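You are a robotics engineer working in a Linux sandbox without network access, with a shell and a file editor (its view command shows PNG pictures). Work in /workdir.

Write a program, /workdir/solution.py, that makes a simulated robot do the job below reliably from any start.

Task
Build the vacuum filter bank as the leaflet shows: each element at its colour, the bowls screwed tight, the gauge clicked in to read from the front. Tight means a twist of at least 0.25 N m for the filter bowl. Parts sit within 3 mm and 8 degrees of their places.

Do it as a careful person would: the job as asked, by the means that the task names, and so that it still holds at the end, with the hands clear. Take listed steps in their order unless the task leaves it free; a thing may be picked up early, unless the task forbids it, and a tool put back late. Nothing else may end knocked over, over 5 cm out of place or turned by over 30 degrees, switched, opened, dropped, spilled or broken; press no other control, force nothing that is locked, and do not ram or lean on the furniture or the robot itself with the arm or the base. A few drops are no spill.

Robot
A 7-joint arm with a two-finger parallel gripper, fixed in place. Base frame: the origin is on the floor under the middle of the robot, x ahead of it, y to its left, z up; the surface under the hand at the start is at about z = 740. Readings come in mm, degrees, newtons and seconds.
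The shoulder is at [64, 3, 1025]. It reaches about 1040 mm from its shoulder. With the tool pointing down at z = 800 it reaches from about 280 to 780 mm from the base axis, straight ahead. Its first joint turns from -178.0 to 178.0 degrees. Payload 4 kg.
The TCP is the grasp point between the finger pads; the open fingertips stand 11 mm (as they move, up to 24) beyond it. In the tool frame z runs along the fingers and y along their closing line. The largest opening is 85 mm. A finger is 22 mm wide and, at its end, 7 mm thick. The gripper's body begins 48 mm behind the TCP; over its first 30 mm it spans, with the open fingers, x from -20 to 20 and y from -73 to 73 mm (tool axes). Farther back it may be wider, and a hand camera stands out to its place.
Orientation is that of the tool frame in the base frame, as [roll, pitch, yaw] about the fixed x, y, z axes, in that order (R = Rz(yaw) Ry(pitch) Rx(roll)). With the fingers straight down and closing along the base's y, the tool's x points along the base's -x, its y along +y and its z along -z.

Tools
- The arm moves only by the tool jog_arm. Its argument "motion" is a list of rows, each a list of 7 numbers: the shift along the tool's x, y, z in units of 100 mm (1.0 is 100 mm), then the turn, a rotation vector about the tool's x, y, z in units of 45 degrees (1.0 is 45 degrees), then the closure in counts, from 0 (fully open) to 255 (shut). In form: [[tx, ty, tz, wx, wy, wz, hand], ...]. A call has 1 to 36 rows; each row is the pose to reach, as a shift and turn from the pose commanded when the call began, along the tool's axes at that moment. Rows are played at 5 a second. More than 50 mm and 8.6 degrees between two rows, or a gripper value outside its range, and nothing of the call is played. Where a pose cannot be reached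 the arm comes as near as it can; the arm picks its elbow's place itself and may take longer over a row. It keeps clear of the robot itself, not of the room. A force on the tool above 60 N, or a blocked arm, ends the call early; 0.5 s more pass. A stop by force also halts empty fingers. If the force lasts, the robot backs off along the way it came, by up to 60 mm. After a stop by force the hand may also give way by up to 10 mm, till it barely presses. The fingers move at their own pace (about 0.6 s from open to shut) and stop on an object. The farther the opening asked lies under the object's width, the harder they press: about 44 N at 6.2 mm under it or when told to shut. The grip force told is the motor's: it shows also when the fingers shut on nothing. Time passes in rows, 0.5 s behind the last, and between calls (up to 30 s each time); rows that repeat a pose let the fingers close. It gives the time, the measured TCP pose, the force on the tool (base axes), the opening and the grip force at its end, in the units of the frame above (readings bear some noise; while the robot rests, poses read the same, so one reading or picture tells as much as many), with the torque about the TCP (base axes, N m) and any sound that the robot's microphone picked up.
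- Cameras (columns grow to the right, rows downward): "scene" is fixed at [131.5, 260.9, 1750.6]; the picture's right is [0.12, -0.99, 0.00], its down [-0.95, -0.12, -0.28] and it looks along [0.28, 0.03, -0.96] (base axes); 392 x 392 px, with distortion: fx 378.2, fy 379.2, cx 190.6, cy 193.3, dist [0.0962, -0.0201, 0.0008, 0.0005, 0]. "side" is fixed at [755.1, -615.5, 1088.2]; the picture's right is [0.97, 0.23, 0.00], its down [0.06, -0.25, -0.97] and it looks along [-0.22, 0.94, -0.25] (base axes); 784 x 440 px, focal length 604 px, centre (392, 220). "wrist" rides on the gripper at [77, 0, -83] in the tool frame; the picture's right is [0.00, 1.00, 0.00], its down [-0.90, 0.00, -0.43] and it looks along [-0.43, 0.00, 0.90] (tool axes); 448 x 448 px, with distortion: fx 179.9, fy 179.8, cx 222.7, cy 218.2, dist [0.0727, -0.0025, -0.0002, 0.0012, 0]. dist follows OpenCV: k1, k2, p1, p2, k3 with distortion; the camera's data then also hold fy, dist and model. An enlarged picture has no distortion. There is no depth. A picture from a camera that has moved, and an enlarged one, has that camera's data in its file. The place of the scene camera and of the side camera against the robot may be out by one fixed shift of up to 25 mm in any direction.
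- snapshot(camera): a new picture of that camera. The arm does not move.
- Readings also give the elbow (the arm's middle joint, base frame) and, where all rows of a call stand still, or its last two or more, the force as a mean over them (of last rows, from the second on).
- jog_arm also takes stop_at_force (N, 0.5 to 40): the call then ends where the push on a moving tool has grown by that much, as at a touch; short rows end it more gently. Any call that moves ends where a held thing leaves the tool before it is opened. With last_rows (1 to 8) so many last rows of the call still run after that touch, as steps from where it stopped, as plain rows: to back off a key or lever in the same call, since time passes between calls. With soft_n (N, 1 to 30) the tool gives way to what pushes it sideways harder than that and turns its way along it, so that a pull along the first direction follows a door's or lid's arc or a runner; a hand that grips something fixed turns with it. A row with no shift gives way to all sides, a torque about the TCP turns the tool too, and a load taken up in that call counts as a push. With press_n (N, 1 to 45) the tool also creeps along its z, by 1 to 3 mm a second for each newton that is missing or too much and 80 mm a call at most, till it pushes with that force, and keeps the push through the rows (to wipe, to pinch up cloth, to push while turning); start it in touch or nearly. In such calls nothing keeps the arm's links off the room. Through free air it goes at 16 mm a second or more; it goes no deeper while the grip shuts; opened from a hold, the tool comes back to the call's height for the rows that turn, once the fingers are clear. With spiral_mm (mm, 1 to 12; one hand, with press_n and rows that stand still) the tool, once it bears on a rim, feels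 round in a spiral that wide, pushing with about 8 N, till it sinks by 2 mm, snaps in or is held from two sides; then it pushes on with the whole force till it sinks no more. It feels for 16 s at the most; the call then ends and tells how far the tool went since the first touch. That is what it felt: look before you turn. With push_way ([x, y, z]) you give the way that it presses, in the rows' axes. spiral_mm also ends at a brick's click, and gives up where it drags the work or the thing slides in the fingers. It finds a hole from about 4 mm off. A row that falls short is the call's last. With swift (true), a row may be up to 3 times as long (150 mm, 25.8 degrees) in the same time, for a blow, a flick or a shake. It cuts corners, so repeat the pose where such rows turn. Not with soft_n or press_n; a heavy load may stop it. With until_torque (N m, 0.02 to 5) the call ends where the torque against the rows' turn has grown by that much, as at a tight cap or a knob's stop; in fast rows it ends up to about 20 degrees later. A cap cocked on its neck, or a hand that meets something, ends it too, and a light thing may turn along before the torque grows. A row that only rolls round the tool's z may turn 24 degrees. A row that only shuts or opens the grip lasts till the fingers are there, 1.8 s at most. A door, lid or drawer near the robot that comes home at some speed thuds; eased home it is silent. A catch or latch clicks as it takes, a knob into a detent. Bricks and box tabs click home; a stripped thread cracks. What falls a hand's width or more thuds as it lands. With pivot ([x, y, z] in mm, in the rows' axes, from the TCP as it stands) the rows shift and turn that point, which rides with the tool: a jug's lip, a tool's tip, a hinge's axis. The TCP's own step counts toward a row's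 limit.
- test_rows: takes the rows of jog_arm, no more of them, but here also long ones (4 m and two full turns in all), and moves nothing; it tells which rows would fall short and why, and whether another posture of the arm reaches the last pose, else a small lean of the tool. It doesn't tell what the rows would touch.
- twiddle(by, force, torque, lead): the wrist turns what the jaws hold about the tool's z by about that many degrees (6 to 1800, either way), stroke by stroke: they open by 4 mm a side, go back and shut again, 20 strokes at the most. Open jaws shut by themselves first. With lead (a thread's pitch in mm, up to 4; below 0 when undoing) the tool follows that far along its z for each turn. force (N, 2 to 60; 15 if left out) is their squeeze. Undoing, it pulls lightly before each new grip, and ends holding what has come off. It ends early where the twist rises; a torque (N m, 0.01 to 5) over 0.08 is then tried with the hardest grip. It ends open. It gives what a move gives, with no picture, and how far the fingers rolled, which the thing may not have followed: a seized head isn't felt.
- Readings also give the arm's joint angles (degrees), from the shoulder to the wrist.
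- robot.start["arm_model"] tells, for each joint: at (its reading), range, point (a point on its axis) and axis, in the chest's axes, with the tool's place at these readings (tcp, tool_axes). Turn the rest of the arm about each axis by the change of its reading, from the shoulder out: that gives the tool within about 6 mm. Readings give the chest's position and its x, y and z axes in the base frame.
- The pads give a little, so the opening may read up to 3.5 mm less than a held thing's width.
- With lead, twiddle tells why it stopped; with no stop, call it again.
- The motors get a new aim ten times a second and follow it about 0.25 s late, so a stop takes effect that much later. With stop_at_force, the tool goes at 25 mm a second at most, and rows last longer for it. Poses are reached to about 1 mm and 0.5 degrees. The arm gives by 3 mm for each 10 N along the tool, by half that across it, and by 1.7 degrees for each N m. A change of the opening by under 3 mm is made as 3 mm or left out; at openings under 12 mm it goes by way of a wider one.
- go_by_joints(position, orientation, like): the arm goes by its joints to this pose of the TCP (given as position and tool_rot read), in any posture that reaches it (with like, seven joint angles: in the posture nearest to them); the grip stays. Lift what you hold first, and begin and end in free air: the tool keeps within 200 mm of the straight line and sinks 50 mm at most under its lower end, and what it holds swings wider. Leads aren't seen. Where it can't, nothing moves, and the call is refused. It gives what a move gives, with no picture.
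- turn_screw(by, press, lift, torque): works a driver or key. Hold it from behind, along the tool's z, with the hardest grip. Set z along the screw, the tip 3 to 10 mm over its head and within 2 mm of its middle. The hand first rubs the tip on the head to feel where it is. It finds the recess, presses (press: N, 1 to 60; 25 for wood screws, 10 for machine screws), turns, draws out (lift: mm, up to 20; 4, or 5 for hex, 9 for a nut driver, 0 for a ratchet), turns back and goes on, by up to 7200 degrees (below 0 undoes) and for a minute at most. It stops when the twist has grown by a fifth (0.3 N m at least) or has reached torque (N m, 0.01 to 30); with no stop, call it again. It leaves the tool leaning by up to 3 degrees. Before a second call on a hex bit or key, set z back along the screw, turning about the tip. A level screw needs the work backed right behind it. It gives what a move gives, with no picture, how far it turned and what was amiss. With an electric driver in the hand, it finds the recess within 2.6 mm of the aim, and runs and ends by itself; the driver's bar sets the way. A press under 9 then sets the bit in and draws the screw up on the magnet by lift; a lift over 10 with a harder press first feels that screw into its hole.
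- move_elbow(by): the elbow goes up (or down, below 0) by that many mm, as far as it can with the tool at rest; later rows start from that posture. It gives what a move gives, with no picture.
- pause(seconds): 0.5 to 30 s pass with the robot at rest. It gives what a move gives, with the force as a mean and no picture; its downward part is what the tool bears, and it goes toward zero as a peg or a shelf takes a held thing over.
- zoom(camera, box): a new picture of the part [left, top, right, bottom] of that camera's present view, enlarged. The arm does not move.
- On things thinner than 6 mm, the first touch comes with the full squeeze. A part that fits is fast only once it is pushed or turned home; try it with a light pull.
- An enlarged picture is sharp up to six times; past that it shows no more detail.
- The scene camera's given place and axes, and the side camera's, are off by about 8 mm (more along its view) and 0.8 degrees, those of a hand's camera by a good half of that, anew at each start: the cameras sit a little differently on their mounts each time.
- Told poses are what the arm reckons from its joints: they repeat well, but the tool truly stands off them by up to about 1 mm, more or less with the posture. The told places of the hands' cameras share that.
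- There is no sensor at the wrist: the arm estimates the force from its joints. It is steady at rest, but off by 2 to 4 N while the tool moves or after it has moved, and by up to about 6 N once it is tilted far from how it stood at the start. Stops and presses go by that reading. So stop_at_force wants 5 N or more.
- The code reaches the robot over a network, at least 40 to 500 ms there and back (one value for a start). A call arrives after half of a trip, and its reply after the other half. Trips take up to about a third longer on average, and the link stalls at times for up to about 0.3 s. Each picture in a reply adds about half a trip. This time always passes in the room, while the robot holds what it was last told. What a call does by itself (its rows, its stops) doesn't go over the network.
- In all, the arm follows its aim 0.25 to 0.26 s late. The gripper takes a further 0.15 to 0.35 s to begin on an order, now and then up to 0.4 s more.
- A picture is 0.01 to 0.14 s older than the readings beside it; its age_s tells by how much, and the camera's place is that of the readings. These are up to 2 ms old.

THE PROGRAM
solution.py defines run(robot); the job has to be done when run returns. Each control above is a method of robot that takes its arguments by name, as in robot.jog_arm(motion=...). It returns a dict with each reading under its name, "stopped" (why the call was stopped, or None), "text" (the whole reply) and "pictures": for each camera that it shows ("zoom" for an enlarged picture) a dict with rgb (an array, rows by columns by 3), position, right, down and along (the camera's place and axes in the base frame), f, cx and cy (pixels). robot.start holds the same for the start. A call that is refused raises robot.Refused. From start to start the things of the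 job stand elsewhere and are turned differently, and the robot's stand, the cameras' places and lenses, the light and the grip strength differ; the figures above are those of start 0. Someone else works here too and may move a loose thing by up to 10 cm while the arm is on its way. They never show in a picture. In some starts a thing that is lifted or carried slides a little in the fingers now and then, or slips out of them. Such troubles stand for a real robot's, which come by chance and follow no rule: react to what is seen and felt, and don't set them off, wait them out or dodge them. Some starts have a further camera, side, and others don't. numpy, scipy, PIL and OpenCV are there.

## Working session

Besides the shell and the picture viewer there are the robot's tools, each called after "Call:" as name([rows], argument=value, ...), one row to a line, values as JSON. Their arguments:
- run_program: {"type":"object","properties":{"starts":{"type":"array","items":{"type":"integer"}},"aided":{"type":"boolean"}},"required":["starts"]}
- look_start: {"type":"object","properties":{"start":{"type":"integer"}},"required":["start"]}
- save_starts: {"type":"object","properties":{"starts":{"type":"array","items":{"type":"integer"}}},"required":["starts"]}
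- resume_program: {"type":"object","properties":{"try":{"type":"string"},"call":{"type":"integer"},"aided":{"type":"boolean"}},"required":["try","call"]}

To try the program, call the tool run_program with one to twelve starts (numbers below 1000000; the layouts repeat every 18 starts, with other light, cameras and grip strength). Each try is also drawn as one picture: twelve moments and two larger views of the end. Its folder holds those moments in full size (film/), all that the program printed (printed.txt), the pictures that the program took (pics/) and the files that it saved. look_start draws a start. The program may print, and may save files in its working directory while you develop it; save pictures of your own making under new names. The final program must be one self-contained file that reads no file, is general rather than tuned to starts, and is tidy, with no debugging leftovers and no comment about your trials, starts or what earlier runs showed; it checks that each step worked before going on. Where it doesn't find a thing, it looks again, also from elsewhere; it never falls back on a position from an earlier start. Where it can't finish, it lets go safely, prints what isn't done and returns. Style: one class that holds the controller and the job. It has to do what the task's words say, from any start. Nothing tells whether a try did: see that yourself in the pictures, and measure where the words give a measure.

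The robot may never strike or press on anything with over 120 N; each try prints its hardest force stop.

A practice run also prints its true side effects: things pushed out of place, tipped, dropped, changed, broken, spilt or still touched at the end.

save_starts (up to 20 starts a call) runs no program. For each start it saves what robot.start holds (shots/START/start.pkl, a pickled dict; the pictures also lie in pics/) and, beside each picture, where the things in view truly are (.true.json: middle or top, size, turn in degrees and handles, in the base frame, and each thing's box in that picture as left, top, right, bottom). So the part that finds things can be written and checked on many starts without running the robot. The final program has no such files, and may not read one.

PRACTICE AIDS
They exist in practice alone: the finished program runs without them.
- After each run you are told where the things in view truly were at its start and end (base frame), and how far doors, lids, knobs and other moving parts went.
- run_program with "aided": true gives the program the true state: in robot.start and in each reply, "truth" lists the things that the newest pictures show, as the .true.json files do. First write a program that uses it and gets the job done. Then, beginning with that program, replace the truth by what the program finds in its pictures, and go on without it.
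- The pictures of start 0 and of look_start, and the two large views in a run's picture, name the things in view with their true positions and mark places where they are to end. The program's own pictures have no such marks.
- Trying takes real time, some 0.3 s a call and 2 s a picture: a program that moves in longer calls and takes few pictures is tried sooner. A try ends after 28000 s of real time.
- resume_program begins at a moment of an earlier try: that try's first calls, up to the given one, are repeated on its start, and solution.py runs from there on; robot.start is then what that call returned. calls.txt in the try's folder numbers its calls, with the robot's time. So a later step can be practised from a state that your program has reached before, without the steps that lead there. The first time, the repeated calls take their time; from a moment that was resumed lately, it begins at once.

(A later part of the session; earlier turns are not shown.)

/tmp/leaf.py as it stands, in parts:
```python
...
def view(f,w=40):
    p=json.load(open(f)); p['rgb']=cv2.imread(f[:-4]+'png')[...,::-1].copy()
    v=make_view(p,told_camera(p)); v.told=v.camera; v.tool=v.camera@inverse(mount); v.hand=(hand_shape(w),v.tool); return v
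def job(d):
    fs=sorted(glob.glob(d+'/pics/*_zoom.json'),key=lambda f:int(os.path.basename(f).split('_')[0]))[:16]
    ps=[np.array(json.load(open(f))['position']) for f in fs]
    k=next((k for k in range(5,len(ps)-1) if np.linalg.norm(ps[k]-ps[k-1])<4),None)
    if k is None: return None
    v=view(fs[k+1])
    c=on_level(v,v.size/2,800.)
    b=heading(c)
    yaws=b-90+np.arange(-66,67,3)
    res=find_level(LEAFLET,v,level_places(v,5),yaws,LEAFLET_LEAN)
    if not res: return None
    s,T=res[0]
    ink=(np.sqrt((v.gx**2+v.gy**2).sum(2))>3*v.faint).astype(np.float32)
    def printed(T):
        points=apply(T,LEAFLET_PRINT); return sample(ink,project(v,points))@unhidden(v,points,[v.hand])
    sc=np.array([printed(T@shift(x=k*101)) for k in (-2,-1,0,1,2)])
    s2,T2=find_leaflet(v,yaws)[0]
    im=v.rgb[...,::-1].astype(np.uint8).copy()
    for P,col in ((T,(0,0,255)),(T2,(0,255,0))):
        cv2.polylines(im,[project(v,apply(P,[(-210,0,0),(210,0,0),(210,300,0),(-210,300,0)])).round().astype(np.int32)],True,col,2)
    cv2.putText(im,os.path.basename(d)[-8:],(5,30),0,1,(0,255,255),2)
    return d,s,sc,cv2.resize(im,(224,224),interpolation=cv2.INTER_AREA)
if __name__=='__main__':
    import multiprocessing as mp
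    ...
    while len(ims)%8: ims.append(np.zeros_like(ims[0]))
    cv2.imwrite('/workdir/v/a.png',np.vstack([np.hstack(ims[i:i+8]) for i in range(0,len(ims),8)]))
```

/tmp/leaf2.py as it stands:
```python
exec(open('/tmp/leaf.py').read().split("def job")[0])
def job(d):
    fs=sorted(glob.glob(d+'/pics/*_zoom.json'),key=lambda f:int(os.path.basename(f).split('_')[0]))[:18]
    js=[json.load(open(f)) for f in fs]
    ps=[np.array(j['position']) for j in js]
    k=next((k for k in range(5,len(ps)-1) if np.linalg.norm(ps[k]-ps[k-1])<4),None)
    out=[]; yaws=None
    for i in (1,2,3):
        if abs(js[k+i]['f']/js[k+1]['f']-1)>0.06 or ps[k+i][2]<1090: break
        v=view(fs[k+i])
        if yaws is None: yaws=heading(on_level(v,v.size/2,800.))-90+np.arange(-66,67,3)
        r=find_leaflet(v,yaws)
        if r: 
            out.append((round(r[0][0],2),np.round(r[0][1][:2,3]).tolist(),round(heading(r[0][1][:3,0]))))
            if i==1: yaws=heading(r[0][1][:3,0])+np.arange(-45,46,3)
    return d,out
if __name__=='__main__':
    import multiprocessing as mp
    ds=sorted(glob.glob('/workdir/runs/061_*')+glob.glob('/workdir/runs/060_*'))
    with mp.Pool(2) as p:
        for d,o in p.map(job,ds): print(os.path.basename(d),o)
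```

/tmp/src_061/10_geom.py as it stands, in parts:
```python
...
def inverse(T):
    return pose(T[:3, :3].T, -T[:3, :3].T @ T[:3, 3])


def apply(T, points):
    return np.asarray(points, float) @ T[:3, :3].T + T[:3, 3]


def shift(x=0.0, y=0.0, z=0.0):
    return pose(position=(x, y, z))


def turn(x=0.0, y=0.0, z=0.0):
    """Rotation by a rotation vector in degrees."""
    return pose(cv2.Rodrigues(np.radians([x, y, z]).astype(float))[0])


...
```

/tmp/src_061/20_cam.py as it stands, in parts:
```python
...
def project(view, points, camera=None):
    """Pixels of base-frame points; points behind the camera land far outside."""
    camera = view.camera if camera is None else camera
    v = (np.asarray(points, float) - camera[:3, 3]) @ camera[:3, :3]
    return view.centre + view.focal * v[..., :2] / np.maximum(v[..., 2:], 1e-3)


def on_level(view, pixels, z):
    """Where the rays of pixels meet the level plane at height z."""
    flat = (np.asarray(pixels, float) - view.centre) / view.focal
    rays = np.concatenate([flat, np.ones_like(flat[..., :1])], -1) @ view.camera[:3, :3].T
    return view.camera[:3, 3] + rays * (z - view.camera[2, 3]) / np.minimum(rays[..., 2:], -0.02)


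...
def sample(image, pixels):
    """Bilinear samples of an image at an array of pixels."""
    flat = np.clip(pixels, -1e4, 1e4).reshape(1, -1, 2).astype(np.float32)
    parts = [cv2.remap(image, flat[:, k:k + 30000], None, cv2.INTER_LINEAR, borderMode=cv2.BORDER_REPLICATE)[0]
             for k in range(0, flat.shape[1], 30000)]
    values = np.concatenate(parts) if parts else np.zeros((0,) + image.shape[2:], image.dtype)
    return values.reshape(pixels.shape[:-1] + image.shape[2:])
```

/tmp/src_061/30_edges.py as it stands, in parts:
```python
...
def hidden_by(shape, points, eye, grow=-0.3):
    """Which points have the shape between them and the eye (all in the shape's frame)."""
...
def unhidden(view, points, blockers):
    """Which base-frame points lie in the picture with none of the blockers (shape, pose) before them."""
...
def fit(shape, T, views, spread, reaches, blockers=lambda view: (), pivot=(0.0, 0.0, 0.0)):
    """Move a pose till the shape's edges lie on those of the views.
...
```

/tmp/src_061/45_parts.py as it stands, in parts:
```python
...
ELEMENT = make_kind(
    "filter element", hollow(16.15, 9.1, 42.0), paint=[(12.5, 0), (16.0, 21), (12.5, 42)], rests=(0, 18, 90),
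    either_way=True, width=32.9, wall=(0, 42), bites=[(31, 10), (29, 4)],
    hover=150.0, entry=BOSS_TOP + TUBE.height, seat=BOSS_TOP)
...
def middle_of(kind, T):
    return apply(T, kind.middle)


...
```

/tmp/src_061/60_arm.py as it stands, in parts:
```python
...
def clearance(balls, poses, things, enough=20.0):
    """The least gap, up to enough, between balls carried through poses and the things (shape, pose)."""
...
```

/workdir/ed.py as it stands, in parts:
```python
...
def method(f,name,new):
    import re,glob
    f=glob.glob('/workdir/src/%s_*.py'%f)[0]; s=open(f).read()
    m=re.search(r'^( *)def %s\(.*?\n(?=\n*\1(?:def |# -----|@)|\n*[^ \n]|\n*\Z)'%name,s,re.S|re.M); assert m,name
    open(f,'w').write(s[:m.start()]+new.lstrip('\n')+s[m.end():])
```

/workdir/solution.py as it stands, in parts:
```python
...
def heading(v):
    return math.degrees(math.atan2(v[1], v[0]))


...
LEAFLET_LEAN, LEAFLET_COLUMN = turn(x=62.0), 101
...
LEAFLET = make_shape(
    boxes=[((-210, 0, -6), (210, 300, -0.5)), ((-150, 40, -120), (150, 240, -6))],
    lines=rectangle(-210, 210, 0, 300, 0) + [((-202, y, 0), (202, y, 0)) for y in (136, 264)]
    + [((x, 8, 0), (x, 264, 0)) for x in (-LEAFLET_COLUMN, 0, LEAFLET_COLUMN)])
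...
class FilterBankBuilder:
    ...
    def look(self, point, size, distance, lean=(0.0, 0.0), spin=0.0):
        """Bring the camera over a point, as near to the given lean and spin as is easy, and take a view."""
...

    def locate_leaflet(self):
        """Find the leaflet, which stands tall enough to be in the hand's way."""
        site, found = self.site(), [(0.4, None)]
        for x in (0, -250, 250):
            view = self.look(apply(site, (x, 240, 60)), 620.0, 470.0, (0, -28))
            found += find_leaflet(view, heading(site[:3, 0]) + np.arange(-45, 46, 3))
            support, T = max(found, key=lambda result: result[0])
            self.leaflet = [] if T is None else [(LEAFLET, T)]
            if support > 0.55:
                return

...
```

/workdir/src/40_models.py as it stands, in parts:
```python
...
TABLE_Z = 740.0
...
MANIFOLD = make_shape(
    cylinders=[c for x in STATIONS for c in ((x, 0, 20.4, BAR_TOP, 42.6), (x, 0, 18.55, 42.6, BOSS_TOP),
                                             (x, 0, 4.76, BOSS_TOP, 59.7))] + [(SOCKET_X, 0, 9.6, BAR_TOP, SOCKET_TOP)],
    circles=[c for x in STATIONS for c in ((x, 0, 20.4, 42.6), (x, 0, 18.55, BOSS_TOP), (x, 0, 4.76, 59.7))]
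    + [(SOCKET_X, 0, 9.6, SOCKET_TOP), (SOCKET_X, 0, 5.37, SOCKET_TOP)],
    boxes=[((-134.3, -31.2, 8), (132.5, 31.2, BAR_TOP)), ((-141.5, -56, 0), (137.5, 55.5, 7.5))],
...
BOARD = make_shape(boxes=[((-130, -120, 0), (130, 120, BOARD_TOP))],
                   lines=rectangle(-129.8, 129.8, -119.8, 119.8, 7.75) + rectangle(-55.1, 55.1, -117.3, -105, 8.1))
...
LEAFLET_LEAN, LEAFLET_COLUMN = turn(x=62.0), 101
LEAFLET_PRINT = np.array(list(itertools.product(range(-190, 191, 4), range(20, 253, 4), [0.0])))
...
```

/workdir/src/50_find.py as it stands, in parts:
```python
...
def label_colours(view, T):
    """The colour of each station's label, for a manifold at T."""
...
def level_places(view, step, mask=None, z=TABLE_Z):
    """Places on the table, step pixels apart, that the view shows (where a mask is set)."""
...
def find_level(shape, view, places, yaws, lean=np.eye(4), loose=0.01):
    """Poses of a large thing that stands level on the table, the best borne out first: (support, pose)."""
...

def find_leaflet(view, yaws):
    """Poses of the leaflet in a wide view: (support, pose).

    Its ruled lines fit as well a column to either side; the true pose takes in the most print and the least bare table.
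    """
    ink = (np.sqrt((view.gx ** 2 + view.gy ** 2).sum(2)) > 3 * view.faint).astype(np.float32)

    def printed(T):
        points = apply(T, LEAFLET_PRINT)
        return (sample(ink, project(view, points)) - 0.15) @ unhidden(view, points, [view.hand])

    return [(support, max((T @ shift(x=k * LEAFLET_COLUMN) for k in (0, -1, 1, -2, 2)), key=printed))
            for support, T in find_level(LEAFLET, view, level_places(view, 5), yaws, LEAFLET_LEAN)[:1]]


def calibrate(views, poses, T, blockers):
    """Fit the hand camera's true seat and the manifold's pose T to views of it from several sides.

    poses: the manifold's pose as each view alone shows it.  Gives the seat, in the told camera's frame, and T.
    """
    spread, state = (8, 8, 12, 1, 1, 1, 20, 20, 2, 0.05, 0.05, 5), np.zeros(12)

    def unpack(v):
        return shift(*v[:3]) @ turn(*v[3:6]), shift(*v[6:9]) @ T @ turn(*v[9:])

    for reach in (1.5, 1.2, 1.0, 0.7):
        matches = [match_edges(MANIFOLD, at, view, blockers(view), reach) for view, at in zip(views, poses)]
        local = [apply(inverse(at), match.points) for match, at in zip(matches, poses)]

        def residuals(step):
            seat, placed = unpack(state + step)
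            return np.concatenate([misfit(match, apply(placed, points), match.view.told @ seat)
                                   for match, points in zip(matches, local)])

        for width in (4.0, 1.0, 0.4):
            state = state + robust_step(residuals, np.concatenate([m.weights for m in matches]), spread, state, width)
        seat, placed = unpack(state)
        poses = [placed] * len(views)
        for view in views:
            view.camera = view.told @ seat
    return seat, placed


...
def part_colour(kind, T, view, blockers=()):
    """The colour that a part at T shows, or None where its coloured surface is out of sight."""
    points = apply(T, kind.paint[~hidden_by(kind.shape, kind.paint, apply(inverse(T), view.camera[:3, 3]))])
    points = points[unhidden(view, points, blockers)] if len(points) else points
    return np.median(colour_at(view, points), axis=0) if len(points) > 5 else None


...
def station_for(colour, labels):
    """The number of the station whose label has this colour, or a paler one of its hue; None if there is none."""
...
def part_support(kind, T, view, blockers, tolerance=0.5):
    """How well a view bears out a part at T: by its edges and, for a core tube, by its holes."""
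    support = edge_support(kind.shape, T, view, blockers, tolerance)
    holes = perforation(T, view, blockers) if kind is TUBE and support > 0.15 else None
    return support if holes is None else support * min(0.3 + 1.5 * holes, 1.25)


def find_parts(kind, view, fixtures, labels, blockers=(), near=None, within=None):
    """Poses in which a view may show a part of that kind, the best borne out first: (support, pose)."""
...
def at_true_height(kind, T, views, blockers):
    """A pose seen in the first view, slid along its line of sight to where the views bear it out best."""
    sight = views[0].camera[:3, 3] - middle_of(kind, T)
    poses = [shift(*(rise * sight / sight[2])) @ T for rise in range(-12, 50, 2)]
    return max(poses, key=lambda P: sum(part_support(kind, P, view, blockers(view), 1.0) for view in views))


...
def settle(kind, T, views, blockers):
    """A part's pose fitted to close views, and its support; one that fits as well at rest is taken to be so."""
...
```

View /workdir/v/b.png

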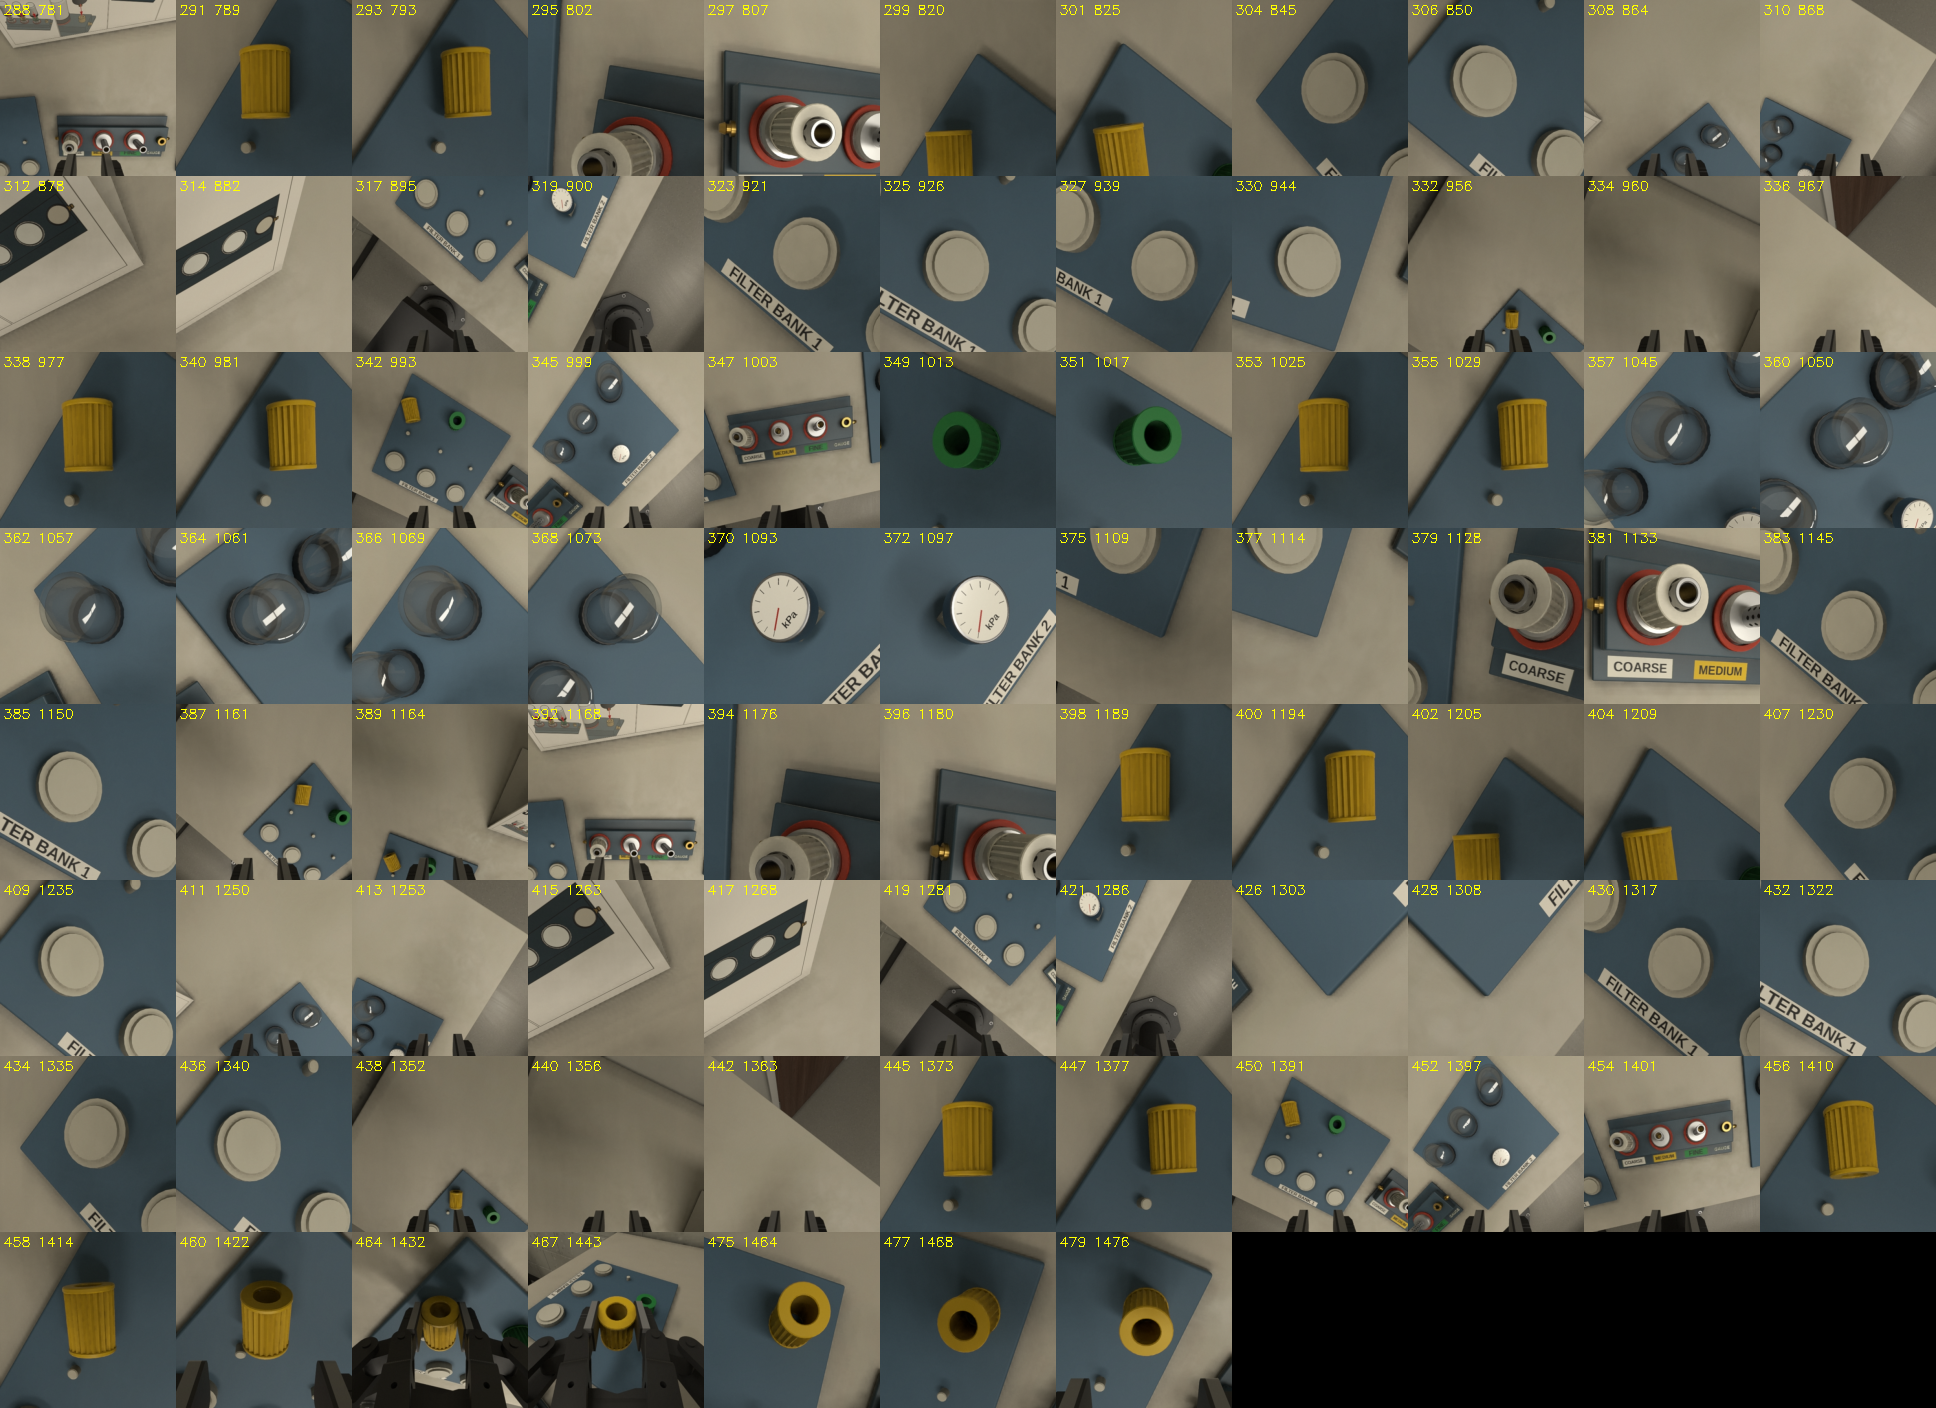

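```bash
cd /workdir && cat src/45_parts.py | sed -n 1,77p; cat > /tmp/o118.py <<'E'
exec(open('/tmp/leaf.py').read().split("def job")[0])
def setup(d,M):
    fs=sorted(glob.glob(d+'/pics/*_zoom.json'),key=lambda f:int(os.path.basename(f).split('_')[0]))
    views=[view(f,85) for f in fs[1:7]]
    poses=[fit(MANIFOLD,M,[v],(10,10,12,1,1,2),(8,6,4,3,2,1.5,1),lambda v:[v.hand]) for v in views]
    seat,M=calibrate(views,poses,M,lambda v:[v.hand])
    labels=np.median([label_colours(v,M) for v in views],axis=0)
    return seat,M,labels
if __name__=='__main__':
    v=view('/workdir/runs/061_start120/pics/031_zoom.json')
    ink=(np.sqrt((v.gx**2+v.gy**2).sum(2))>3*v.faint)
    cv2.imwrite('/workdir/v/a.png',np.hstack([v.rgb[...,::-1],np.repeat(ink[...,None]*255,3,2)]).astype(np.uint8))
    T=shift(567,495,740)@turn(z=-44)@LEAFLET_LEAN
    for k in range(-2,3):
        P=apply(T@shift(x=101*k),LEAFLET_PRINT); s=unhidden(v,P,[v.hand]); print(k,s.sum(),round(sample(ink.astype(np.float32),project(v,P))@s))
    d='/workdir/runs/061_start118'
    seat,M,labels=setup(d,shift(447,-92,TABLE_Z)@turn(z=-95))
    print(labels)
    board=shift(448,220,TABLE_Z)@turn(z=-90)
    for a,b in ((291,293),(353,355),(456,458)):
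        vs=[view(d+'/pics/%03d_zoom.json'%n,50) for n in (a,b)]
        for v in vs: v.camera=v.told@seat
        mid=on_level(vs[0],vs[0].size/2,765.)
        bl=lambda v:[v.hand]
        for i in (0,1):
            found=find_parts(ELEMENT,vs[i],[(BOARD,board)],labels,[],mid,30.)
            print(a,i,[(round(s,2),np.round(middle_of(ELEMENT,T)).tolist(),round(T[2,2],2)) for s,T in found[:3]])
            for s,T in found[:2]:
                T=at_true_height(ELEMENT,T,[vs[i],vs[1-i]],bl)
                T,s=settle(ELEMENT,T,vs,bl)
                cols=[part_colour(ELEMENT,T,v,bl(v)) for v in vs]
                print('   ',round(s,2),np.round(middle_of(ELEMENT,T),1),round(T[2,2],2),cols,[station_for(c,labels) for c in cols],clearance(ELEMENT.balls,[T],[(BOARD,board)]))
E
time python3 /tmp/o118.py
```

```text
def make_kind(name, shape, paint, rests, width, wall, bites, hover, entry, seat,
              lands=4.0, either_way=False, stations=range(len(STATIONS))):
    """A kind of part.

    paint: circles (radius, z) on the surface that bears its colour.  rests: the tilts that it can come to rest in.
    width, wall: its width between the jaws and the stretch of its axis that has this width.
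    bites: where on its axis the pads take it and how far their tips pass that point, the best first.
    hover, entry, seat: the heights of its foot over the table where its mate shows under it, where it meets it
    and where it is home.  lands: how far over home it may come to rest once it has found its mate.
    either_way: its two ends are alike.  stations: the numbers of the seats that take one.
    """
    skin = [circle_points(0, 0, r, z, 16) for _, _, r, bottom, top in (*shape.cylinders, *shape.glass)
            for z in np.linspace(bottom, top, 2 + int((top - bottom) / 10))]
    skin, height = np.concatenate(skin), shape.bounds[1, 2]
    return Record(name=name, shape=shape, paint=np.concatenate([circle_points(0, 0, r, z, 24) for r, z in paint]),
                  rests=rests, width=width, wall=wall, bites=bites, hover=hover, entry=entry, seat=seat,
                  lands=lands, either_way=either_way, stations=stations,
                  height=height, middle=height / 2 * UP, skin=skin, balls=np.column_stack([skin, np.zeros(len(skin))]),
                  other_way=shift(z=height) @ turn(y=180), size=float(np.linalg.norm(np.ptp(shape.bounds, axis=0)[1:])))


def hollow(outer, inner, height, bevel=0.0):
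    return make_shape(cylinders=[(0, 0, outer, 0, height)], bore=inner if height < inner else 0.0,
                      circles=[(0, 0, r, z) for r in (outer, inner) for z in (bevel, height - bevel)])


RING = make_kind(
    "seal ring", hollow(26.0, 20.8, 5.0, bevel=0.7), paint=[(23.4, 2.5)], rests=(), either_way=True,
    width=52.0, wall=(0, 5), bites=[],
    hover=76.0, entry=BOSS_TOP, seat=BAR_TOP)
TUBE = make_kind(
    "core tube", hollow(7.9, 5.25, 50.0), paint=[(6.5, 0), (6.5, 50)], rests=(0, 90), either_way=True,
    width=16.0, wall=(0, 50), bites=[(37, 10), (34, 4), (32, 1), (32, -2), (20, 0)],
    hover=80.0, entry=SPIGOT_TOP, seat=BOSS_TOP)
ELEMENT = make_kind(
    "filter element", hollow(16.15, 9.1, 42.0), paint=[(12.5, 0), (16.0, 21), (12.5, 42)], rests=(0, 18, 90),
    either_way=True, width=32.9, wall=(0, 42), bites=[(31, 10), (29, 4)],
    hover=150.0, entry=BOSS_TOP + TUBE.height, seat=BOSS_TOP)
BOWL = make_kind(
    "filter bowl",
    make_shape(cylinders=[(0, 0, 25.8, 0, 12.1)], glass=[(0, 0, 24.5, 12.1, 60), (0, 0, 22, 60, 68.4)],
               dome=(15.5, 60, 9), circles=[(0, 0, r, z) for r in (25.8, 21.2) for z in (0, 12.1)]),
    paint=[(23.4, 0), (25.8, 6), (23.4, 12.1)], rests=(0, 91, 180),
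    width=49.0, wall=(13, 60), bites=[(47, 9), (40, 8)],
    hover=125.0, entry=BOSS_TOP, seat=BAR_TOP + RING.height, lands=8.0)
GAUGE = make_kind(
    "vacuum gauge",
    make_shape(cylinders=[(0, 0, 19.9, 17.5, 34), (0, 0, 18, 34, 35), (0, 0, 7, 11, 17.5), (0, 0, 4.9, 0, 11)],
               circles=[(0, 0, 18, 35), (0, 0, 19.75, 34), (0, 0, 19.75, 17.5), (0, 0, 4.9, 0)]),
    paint=[(5, 35), (12, 35)], rests=(0, 50, 90, 180), stations=[SOCKET],
    width=40.0, wall=(17.5, 34), bites=[(26, 10), (26, 5), (24, 4)],
    hover=70.0, entry=SOCKET_TOP, seat=SOCKET_TOP - 11.0)
KINDS = (RING, TUBE, ELEMENT, BOWL, GAUGE)
NEEDLE_AT_REST = 210.0
HOLE_PITCH = 6.67
THREAD_PITCH, THREAD_TURN = 2.0, 1080.0


def seat_of(kind, station):
    return shift(SEATS[station], 0.0, kind.seat)


def at_home(kind, home, T):
    """Whether a part at T sits in the seat that is at home."""
    off, height = twist_of(inverse(home) @ T)[0], 4.5 if kind in (TUBE, ELEMENT) else 2.4
    return np.hypot(*off[:2]) < 2.0 and abs(off[2]) < height and angle_between(T[:3, 2], UP) < 5.0


def middle_of(kind, T):
    return apply(T, kind.middle)


def set_on_origin(kind, T):
    """The shift that brings a part's middle over the origin and its lowest point to height nil."""
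    return shift(*-middle_of(kind, T)[:2], -apply(T, kind.skin)[:, 2].min())
-2 4932 1035
-1 4124 1178
0 2792 942
1 1330 436
2 245 80
[[155.7793   149.06201  129.00635 ]
 [157.14258  127.00464   35.253174]
 [ 60.873535 109.80859   65.73511 ]]
291 0 [(0.36, [488.0, 331.0, 765.0], np.float64(0.04)), (0.31, [490.0, 321.0, 760.0], np.float64(0.03)), (0.28, [510.0, 313.0, 778.0], np.float64(0.96))]
    0.38 [488.1 332.  764.1] 0.0 [array([78.9375  , 70.375   , 56.001465], dtype=float32), array([55.865234, 66.11377 , 56.59131 ], dtype=float32)] [0, 0] 1.3707480093216873e-06
    0.28 [490.4 321.4 756.1] 0.0 [array([101.331055,  80.07715 ,  16.598145], dtype=float32), array([54.675293, 65.81836 , 63.29297 ], dtype=float32)] [1, 0] -3.6153796319695175
291 1 [(0.35, [487.0, 334.0, 766.0], np.float64(-0.0)), (0.28, [501.0, 329.0, 773.0], np.float64(0.96)), (0.27, [497.0, 322.0, 759.0], np.float64(0.95))]
    0.38 [488.  332.  764.1] 0.0 [array([79.09619, 70.46875, 56.07617], dtype=float32), array([55.796875, 66.43555 , 56.862793], dtype=float32)] [0, 0] 1.3811434200761141e-06
    0.15 [506.5 324.9 761. ] 1.0 [array([103.737305,  85.82568 ,  16.15039 ], dtype=float32), array([89.89697, 67.30322, 23.07129], dtype=float32)] [1, 1] 3.332568212499609e-07
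353 0 [(0.4, [488.0, 332.0, 765.0], np.float64(0.02)), (0.31, [491.0, 321.0, 762.0], np.float64(0.05)), (0.29, [507.0, 319.0, 771.0], np.float64(0.94))]
    0.39 [488.  331.8 764.1] 0.0 [array([83.90723 , 74.79004 , 58.833984], dtype=float32), array([63.1875  , 74.703125, 62.416016], dtype=float32)] [0, 0] 1.1286468861726462e-06
    0.27 [490.4 320.9 764.1] 0.0 [array([103.18213 ,  79.07422 ,  14.479004], dtype=float32), array([59.950195, 71.87207 , 57.430664], dtype=float32)] [1, 2] -1.445056341253803e-07
353 1 [(0.29, [507.0, 321.0, 766.0], np.float64(0.95)), (0.28, [488.0, 336.0, 770.0], np.float64(0.06)), (0.28, [492.0, 319.0, 765.0], np.float64(1.0))]
    0.26 [508.5 319.7 762.5] 0.95 [array([110.98486,  88.66211,  18.53711], dtype=float32), array([110.80469,  88.5625 ,  23.3125 ], dtype=float32)] [1, 1] -3.4862861435934747
    0.22 [488.4 335.2 764.1] 0.0 [array([110.603516,  91.868164,  64.211914], dtype=float32), array([62.020508, 73.06641 , 69.40625 ], dtype=float32)] [0, 0] 2.8335648494248744e-08
456 0 [(0.72, [500.0, 317.0, 764.0], np.float64(0.01)), (0.31, [503.0, 323.0, 774.0], np.float64(0.94)), (0.27, [496.0, 320.0, 771.0], np.float64(0.96))]
    0.76 [500.2 317.1 764.1] 0.0 [array([107.81641 ,  90.27344 ,  40.460938], dtype=float32), array([78.15625, 64.08594, 24.5625 ], dtype=float32)] [1, 1] 2.3438610696757678e-07
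    0.24 [503.4 322.9 773. ] 0.94 [array([122.62891 ,  95.71484 ,  21.560547], dtype=float32), array([116.40039 ,  89.06641 ,  19.796875], dtype=float32)] [1, 1] -0.17388537622457534
456 1 [(0.69, [500.0, 317.0, 764.0], np.float64(0.0)), (0.3, [496.0, 313.0, 774.0], np.float64(0.94)), (0.27, [505.0, 322.0, 771.0], np.float64(0.95))]
    0.76 [500.2 317.1 764.1] 0.0 [array([107.81641 ,  90.27344 ,  40.460938], dtype=float32), array([78.15625, 64.08594, 24.53125], dtype=float32)] [1, 1] 2.338997546758037e-07
    0.24 [495.1 313.  772.3] 0.94 [array([117.10596,  88.61084,  21.875  ], dtype=float32), array([120.17578 ,  91.55078 ,  20.211426], dtype=float32)] [1, 1] -0.7411990024164652
real	0m14.160s
user	0m13.890s
sys	0m0.196s
```

View /workdir/v/a.png

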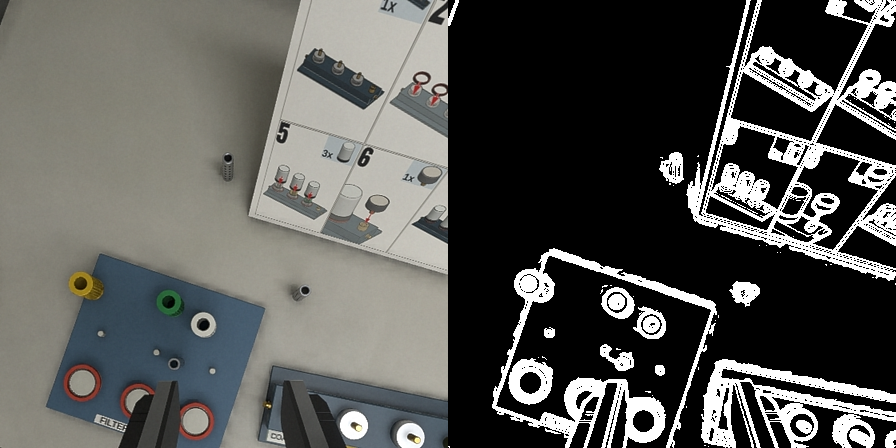

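```bash
cd /workdir && grep -n "^def search" -A28 src/30_edges.py; python3 - <<'E'
exec(open('/workdir/ed.py').read())
s=open('/workdir/src/50_find.py').read()
a=s.index('def find_leaflet'); b=s.index('def calibrate(views')
s=s[:a]+'''def find_leaflet(view, yaws, least):
    """The leaflet's pose in a wide view, with at least that support, or None.

    Its ruled lines fit as well a column to either side; the true pose takes in the most print and the least bare table.
    """
    found = find_level(LEAFLET, view, level_places(view, 5), yaws, LEAFLET_LEAN)
    if not found or found[0][0] < least:
        return None
    ink = (np.sqrt((view.gx ** 2 + view.gy ** 2).sum(2)) > 3 * view.faint).astype(np.float32)
    poses = [found[0][1] @ shift(x=k * LEAFLET_COLUMN) for k in (0, -1, 1, -2, 2)]
    sheets = [apply(T, LEAFLET_PRINT) for T in poses]
    seen = np.array([unhidden(view, points, [view.hand]) for points in sheets])
    printed, area = (sample(ink, project(view, sheets)) * seen).sum(1), seen.sum(1)
    return poses[np.argmax(printed - 0.65 * area * (printed / (area + 300.0)).max())]


'''+s[b:]
open('/workdir/src/50_find.py','w').write(s)
method('75','locate_leaflet','''    def locate_leaflet(self):
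        """Find the leaflet, which stands tall enough to be in the hand's way."""
        site = self.site()
        for x in (0, -250, 250):
            view = self.look(apply(site, (x, 240, 60)), 620.0, 470.0, (0, -28))
            T = find_leaflet(view, heading(site[:3, 0]) + np.arange(-45, 46, 3), 0.35)
            if T is not None:
                self.leaflet = [(LEAFLET, T)]
                return
''')
E
python3 build.py; awk 'length>120' solution.py; grep -n "def locate_leaflet" -A14 solution.py
sed -i 's/r=find_leaflet(v,yaws)/T=find_leaflet(v,yaws,0.35); r=[] if T is None else [(0,T)]/; s/glob.glob(.\/workdir\/runs\/060_\*.))/glob.glob("\/workdir\/runs\/060_*")+glob.glob("\/workdir\/runs\/054_*"))/' /tmp/leaf2.py; time python3 /tmp/leaf2.py
```

```text
236:def search(shape, attitudes, places, view, field, count, apart):
237-    """Try the shape in each attitude (a pose) at each place; gives the best poses that are apart."""
238-    if not len(places):
239-        return []
240-    eye, axes = view.camera[:3, 3], view.camera[:3, :3]
241-    cell = 0.22 * np.linalg.norm(places.mean(0) - eye)
242-    cells = np.unique(np.floor((places[:, :2] - places[:, :2].min(0)) / cell), axis=0, return_inverse=True)[1].ravel()
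243-    scores = np.zeros((len(attitudes), len(places)), np.float32)
244-    for members in (np.flatnonzero(cells == k) for k in range(cells.max() + 1)):
245-        middle = places[members].mean(0)
246-        moves = ((places[members] - middle) @ axes).astype(np.float32)[:, None]
247-        for k, attitude in enumerate(attitudes):
248-            T = shift(*middle) @ attitude
249-            points, tangents, seen = outline(shape, apply(inverse(T), eye))
250-            chosen = np.flatnonzero(seen)[::1 + seen.sum() // 100]
251-            points = apply(T, points[chosen])
252-            normals = edge_normals(view, points, tangents[chosen] @ T[:3, :3].T)[1]
253-            v = ((points - eye) @ axes).astype(np.float32) + moves
254-            depth = np.maximum(v[..., 2], 1.0)
255-            column, row = (np.clip(v[..., i] / depth * float(view.focal[i]) + float(view.centre[i] + 1.5),
256-                                   0, int(view.size[i]) + 1).astype(np.int32) for i in (0, 1))
257-            wanted = ((normals[:, 0] - 1j * normals[:, 1]) ** 2).astype(np.complex64)
258-            main = (wanted * wanted.sum().conjugate()).real > 0
259-            halves = np.stack([wanted * half / max(half.sum(), 8) for half in (main, ~main)], 1).astype(np.complex64)
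260-            borne = (field.take(row * field.shape[1] + column) @ halves).real
261-            scores[k, members] = borne.mean(1) + borne.min(1)
262-    found, turns = [], np.array([a[:3, :3] for a in attitudes])
263-    for _ in range(count):
264-        k, at = np.unravel_index(scores.argmax(), scores.shape)
2196 lines
1342:    def locate_leaflet(self):
1343-        """Find the leaflet, which stands tall enough to be in the hand's way."""
1344-        site = self.site()
1345-        for x in (0, -250, 250):
1346-            view = self.look(apply(site, (x, 240, 60)), 620.0, 470.0, (0, -28))
1347-            T = find_leaflet(view, heading(site[:3, 0]) + np.arange(-45, 46, 3), 0.35)
1348-            if T is not None:
1349-                self.leaflet = [(LEAFLET, T)]
1350-                return
1351-
1352-    def note_board(self, view):
1353-        """Add a parts board that the view shows, if it is a new one."""
1354-        view = blanked(view, self.leaflet + [(MANIFOLD, self.manifold)])
1355-        yaws = heading(self.site()[:3, 0]) + np.arange(-45, 46, 3)
1356-        for support, T in find_level(BOARD, view, level_places(view, 6), yaws)[:1]:
054_start100 [(0, [694.0, -98.0], -88)]
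054_start101 [(0, [677.0, 34.0], -91)]
054_start104 [(0, [643.0, 418.0], -64)]
054_start108 [(0, [639.0, 396.0], -50)]
054_start92 [(0, [576.0, 481.0], -60)]
054_start93 [(0, [688.0, 529.0], -60)]
054_start94 [(0, [630.0, 473.0], -35)]
054_start95 [(0, [537.0, 561.0], -68)]
054_start96 [(0, [651.0, 460.0], -55)]
054_start97 [(0, [647.0, 481.0], -44)]
054_start98 [(0, [693.0, -48.0], -93), (0, [695.0, 53.0], -93), (0, [688.0, -51.0], -92)]
054_start99 [(0, [628.0, -200.0], -80), (0, [628.0, -200.0], -80), (0, [623.0, -199.0], -80)]
060_start102 [(0, [574.0, 502.0], -43)]
060_start103 [(0, [613.0, 529.0], -47), (0, [611.0, 528.0], -49), (0, [610.0, 533.0], -49)]
060_start105 [(0, [587.0, 464.0], -43)]
060_start106 [(0, [700.0, -153.0], -101)]
060_start107 [(0, [673.0, -9.0], -102)]
060_start109 [(0, [692.0, -161.0], -81)]
060_start110 [(0, [578.0, 479.0], -59)]
060_start111 [(0, [679.0, 521.0], -59), (0, [694.0, 529.0], -58), (0, [681.0, 521.0], -58)]
060_start112 [(0, [633.0, 477.0], -35)]
060_start113 [(0, [538.0, 571.0], -67), (0, [535.0, 561.0], -69)]
060_start114 [(0, [656.0, 471.0], -54)]
060_start92 [(0, [576.0, 481.0], -60)]
061_start115 [(0, [651.0, 472.0], -45), (0, [646.0, 468.0], -44), (0, [639.0, 461.0], -44)]
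061_start116 [(0, [683.0, -42.0], -94)]
061_start117 [(0, [641.0, -194.0], -80), (0, [633.0, -194.0], -81)]
061_start118 [(0, [701.0, -93.0], -86)]
061_start119 [(0, [682.0, 38.0], -90), (0, [677.0, 40.0], -92)]
061_start120 [(0, [567.0, 495.0], -44), (0, [573.0, 498.0], -42), (0, [570.0, 495.0], -43)]
061_start121 [(0, [616.0, 529.0], -48), (0, [617.0, 531.0], -49), (0, [612.0, 528.0], -50)]
061_start122 [(0, [629.0, 420.0], -65)]
061_start123 [(0, [581.0, 464.0], -43), (0, [580.0, 464.0], -42), (0, [584.0, 465.0], -41)]
061_start124 [(0, [697.0, -151.0], -102)]
061_start125 [(0, [672.0, -6.0], -102)]
061_start126 [(0, [630.0, 382.0], -51)]
real	0m59.011s
user	1m51.451s
sys	0m0.768s
```

```bash
cd /workdir && sed -n 262,270p src/30_edges.py; cat > /tmp/o118b.py <<'E'
exec(open('/tmp/o118.py').read().split("if __name__")[0])
d='/workdir/runs/061_start118'
seat,M,labels=setup(d,shift(447,-92,TABLE_Z)@turn(z=-95))
board=shift(448,220,TABLE_Z)@turn(z=-90)
old=search
for count,f in ((5,1.0),(8,0.5),(10,0.4),(12,0.3)):
    search=lambda shape,att,places,view,field,c,apart: old(shape,att,places,view,field,count,apart*f)
    t=time.time(); out=[]
    for n in (291,293,338,340,353,355,398,400,445,447,456,458):
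        v=view(d+'/pics/%03d_zoom.json'%n,50); v.camera=v.told@seat
        mid=on_level(v,v.size/2,765.)
        found=find_parts(ELEMENT,v,[(BOARD,board)],labels,[],mid,30.)
        s,T=found[0]; out.append((round(s,2),round(float(np.linalg.norm(middle_of(ELEMENT,T)[:2]-(500,317))))))
    print(count,f,out,round(time.time()-t,1))
E
python3 /tmp/o118b.py
```

```text
    found, turns = [], np.array([a[:3, :3] for a in attitudes])
    for _ in range(count):
        k, at = np.unravel_index(scores.argmax(), scores.shape)
        if scores[k, at] <= 0:
            break
        found.append((float(scores[k, at]), shift(*places[at]) @ attitudes[k]))
        alike = np.einsum("nij,ij->n", turns, turns[k]) > 1 + 2 * math.cos(math.radians(35))
        scores[np.ix_(alike, np.linalg.norm(places - places[at], axis=1) < apart)] = 0
    return found
5 1.0 [(0.36, 19), (0.35, 22), (0.39, 19), (0.3, 16), (0.4, 19), (0.35, 25), (0.4, 20), (0.34, 23), (0.32, 20), (0.29, 7), (0.72, 0), (0.69, 0)] 5.8
8 0.5 [(0.36, 19), (0.35, 22), (0.39, 19), (0.41, 10), (0.4, 19), (0.35, 25), (0.4, 20), (0.34, 23), (0.44, 13), (0.32, 11), (0.72, 0), (0.69, 0)] 8.9
10 0.4 [(0.38, 19), (0.35, 22), (0.41, 16), (0.4, 17), (0.39, 16), (0.39, 22), (0.39, 19), (0.39, 22), (0.44, 13), (0.43, 14), (0.72, 0), (0.69, 0)] 7.4
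12 0.3 [(0.42, 14), (0.39, 21), (0.44, 7), (0.31, 17), (0.45, 7), (0.39, 22), (0.44, 13), (0.36, 5), (0.48, 7), (0.43, 14), (0.72, 0), (0.69, 0)] 12.1
```

```bash
cd /workdir && cat > /tmp/o118c.py <<'E'
exec(open('/tmp/o118.py').read().split("if __name__")[0])
d='/workdir/runs/061_start118'
seat,M,labels=setup(d,shift(447,-92,TABLE_Z)@turn(z=-95))
board=shift(448,220,TABLE_Z)@turn(z=-90)
def V(n):
    v=view(d+'/pics/%03d_zoom.json'%n,50); v.camera=v.told@seat; return v
v=V(456); T0=find_parts(ELEMENT,v,[(BOARD,board)],labels,[],on_level(v,v.size/2,765.),30.)[0][1]
ims=[]
for n in (291,293,338,340,353,355,445,447):
    v=V(n); bl=[v.hand]
    T=fit(ELEMENT.shape,T0,[v],(4,4,4,4,4,6),(3,2,1.5,1),lambda _:bl,ELEMENT.middle)
    c=part_colour(ELEMENT,T,v,bl)
    eye=apply(inverse(T),v.camera[:3,3])
    vis=~hidden_by(ELEMENT.shape,ELEMENT.paint,eye)
    print(n,np.round(middle_of(ELEMENT,T),1),round(part_support(ELEMENT,T,v,bl,0.6),2),c,station_for(c,labels),vis.reshape(3,-1).sum(1))
    im=v.rgb[...,::-1].astype(np.uint8).copy()
    for p in project(v,apply(T,ELEMENT.paint[vis])): cv2.circle(im,tuple(int(x) for x in p),2,(255,0,255),-1)
    ims.append(im)
cv2.imwrite('/workdir/v/a.png',np.hstack(ims[:4]))
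E
python3 /tmp/o118c.py
```

```text
291 [500.2 316.4 765.8] 0.81 [80.98193 70.05322 43.17041] None [24 12  0]
293 [500.1 317.2 764.2] 0.85 [100.8125   88.15625  51.125  ] None [24 13  0]
338 [500.2 316.3 765. ] 0.84 [96.293945 81.47266  46.38086 ] 1 [24 12  0]
340 [500.3 317.2 764.1] 0.86 [114.37402  100.46875   58.847656] None [24 13  0]
353 [500.1 316.7 765. ] 0.83 [91.484375 78.28125  45.862305] None [24 12  0]
355 [500.  317.1 764. ] 0.85 [113.802734  99.5625    57.833984] None [24 13  0]
445 [500.2 316.4 765.4] 0.82 [85.66162 76.13086 48.63379] None [24 12  0]
447 [500.2 317.  764.1] 0.84 [102.31055   88.740234  51.625   ] None [24 13  0]
```

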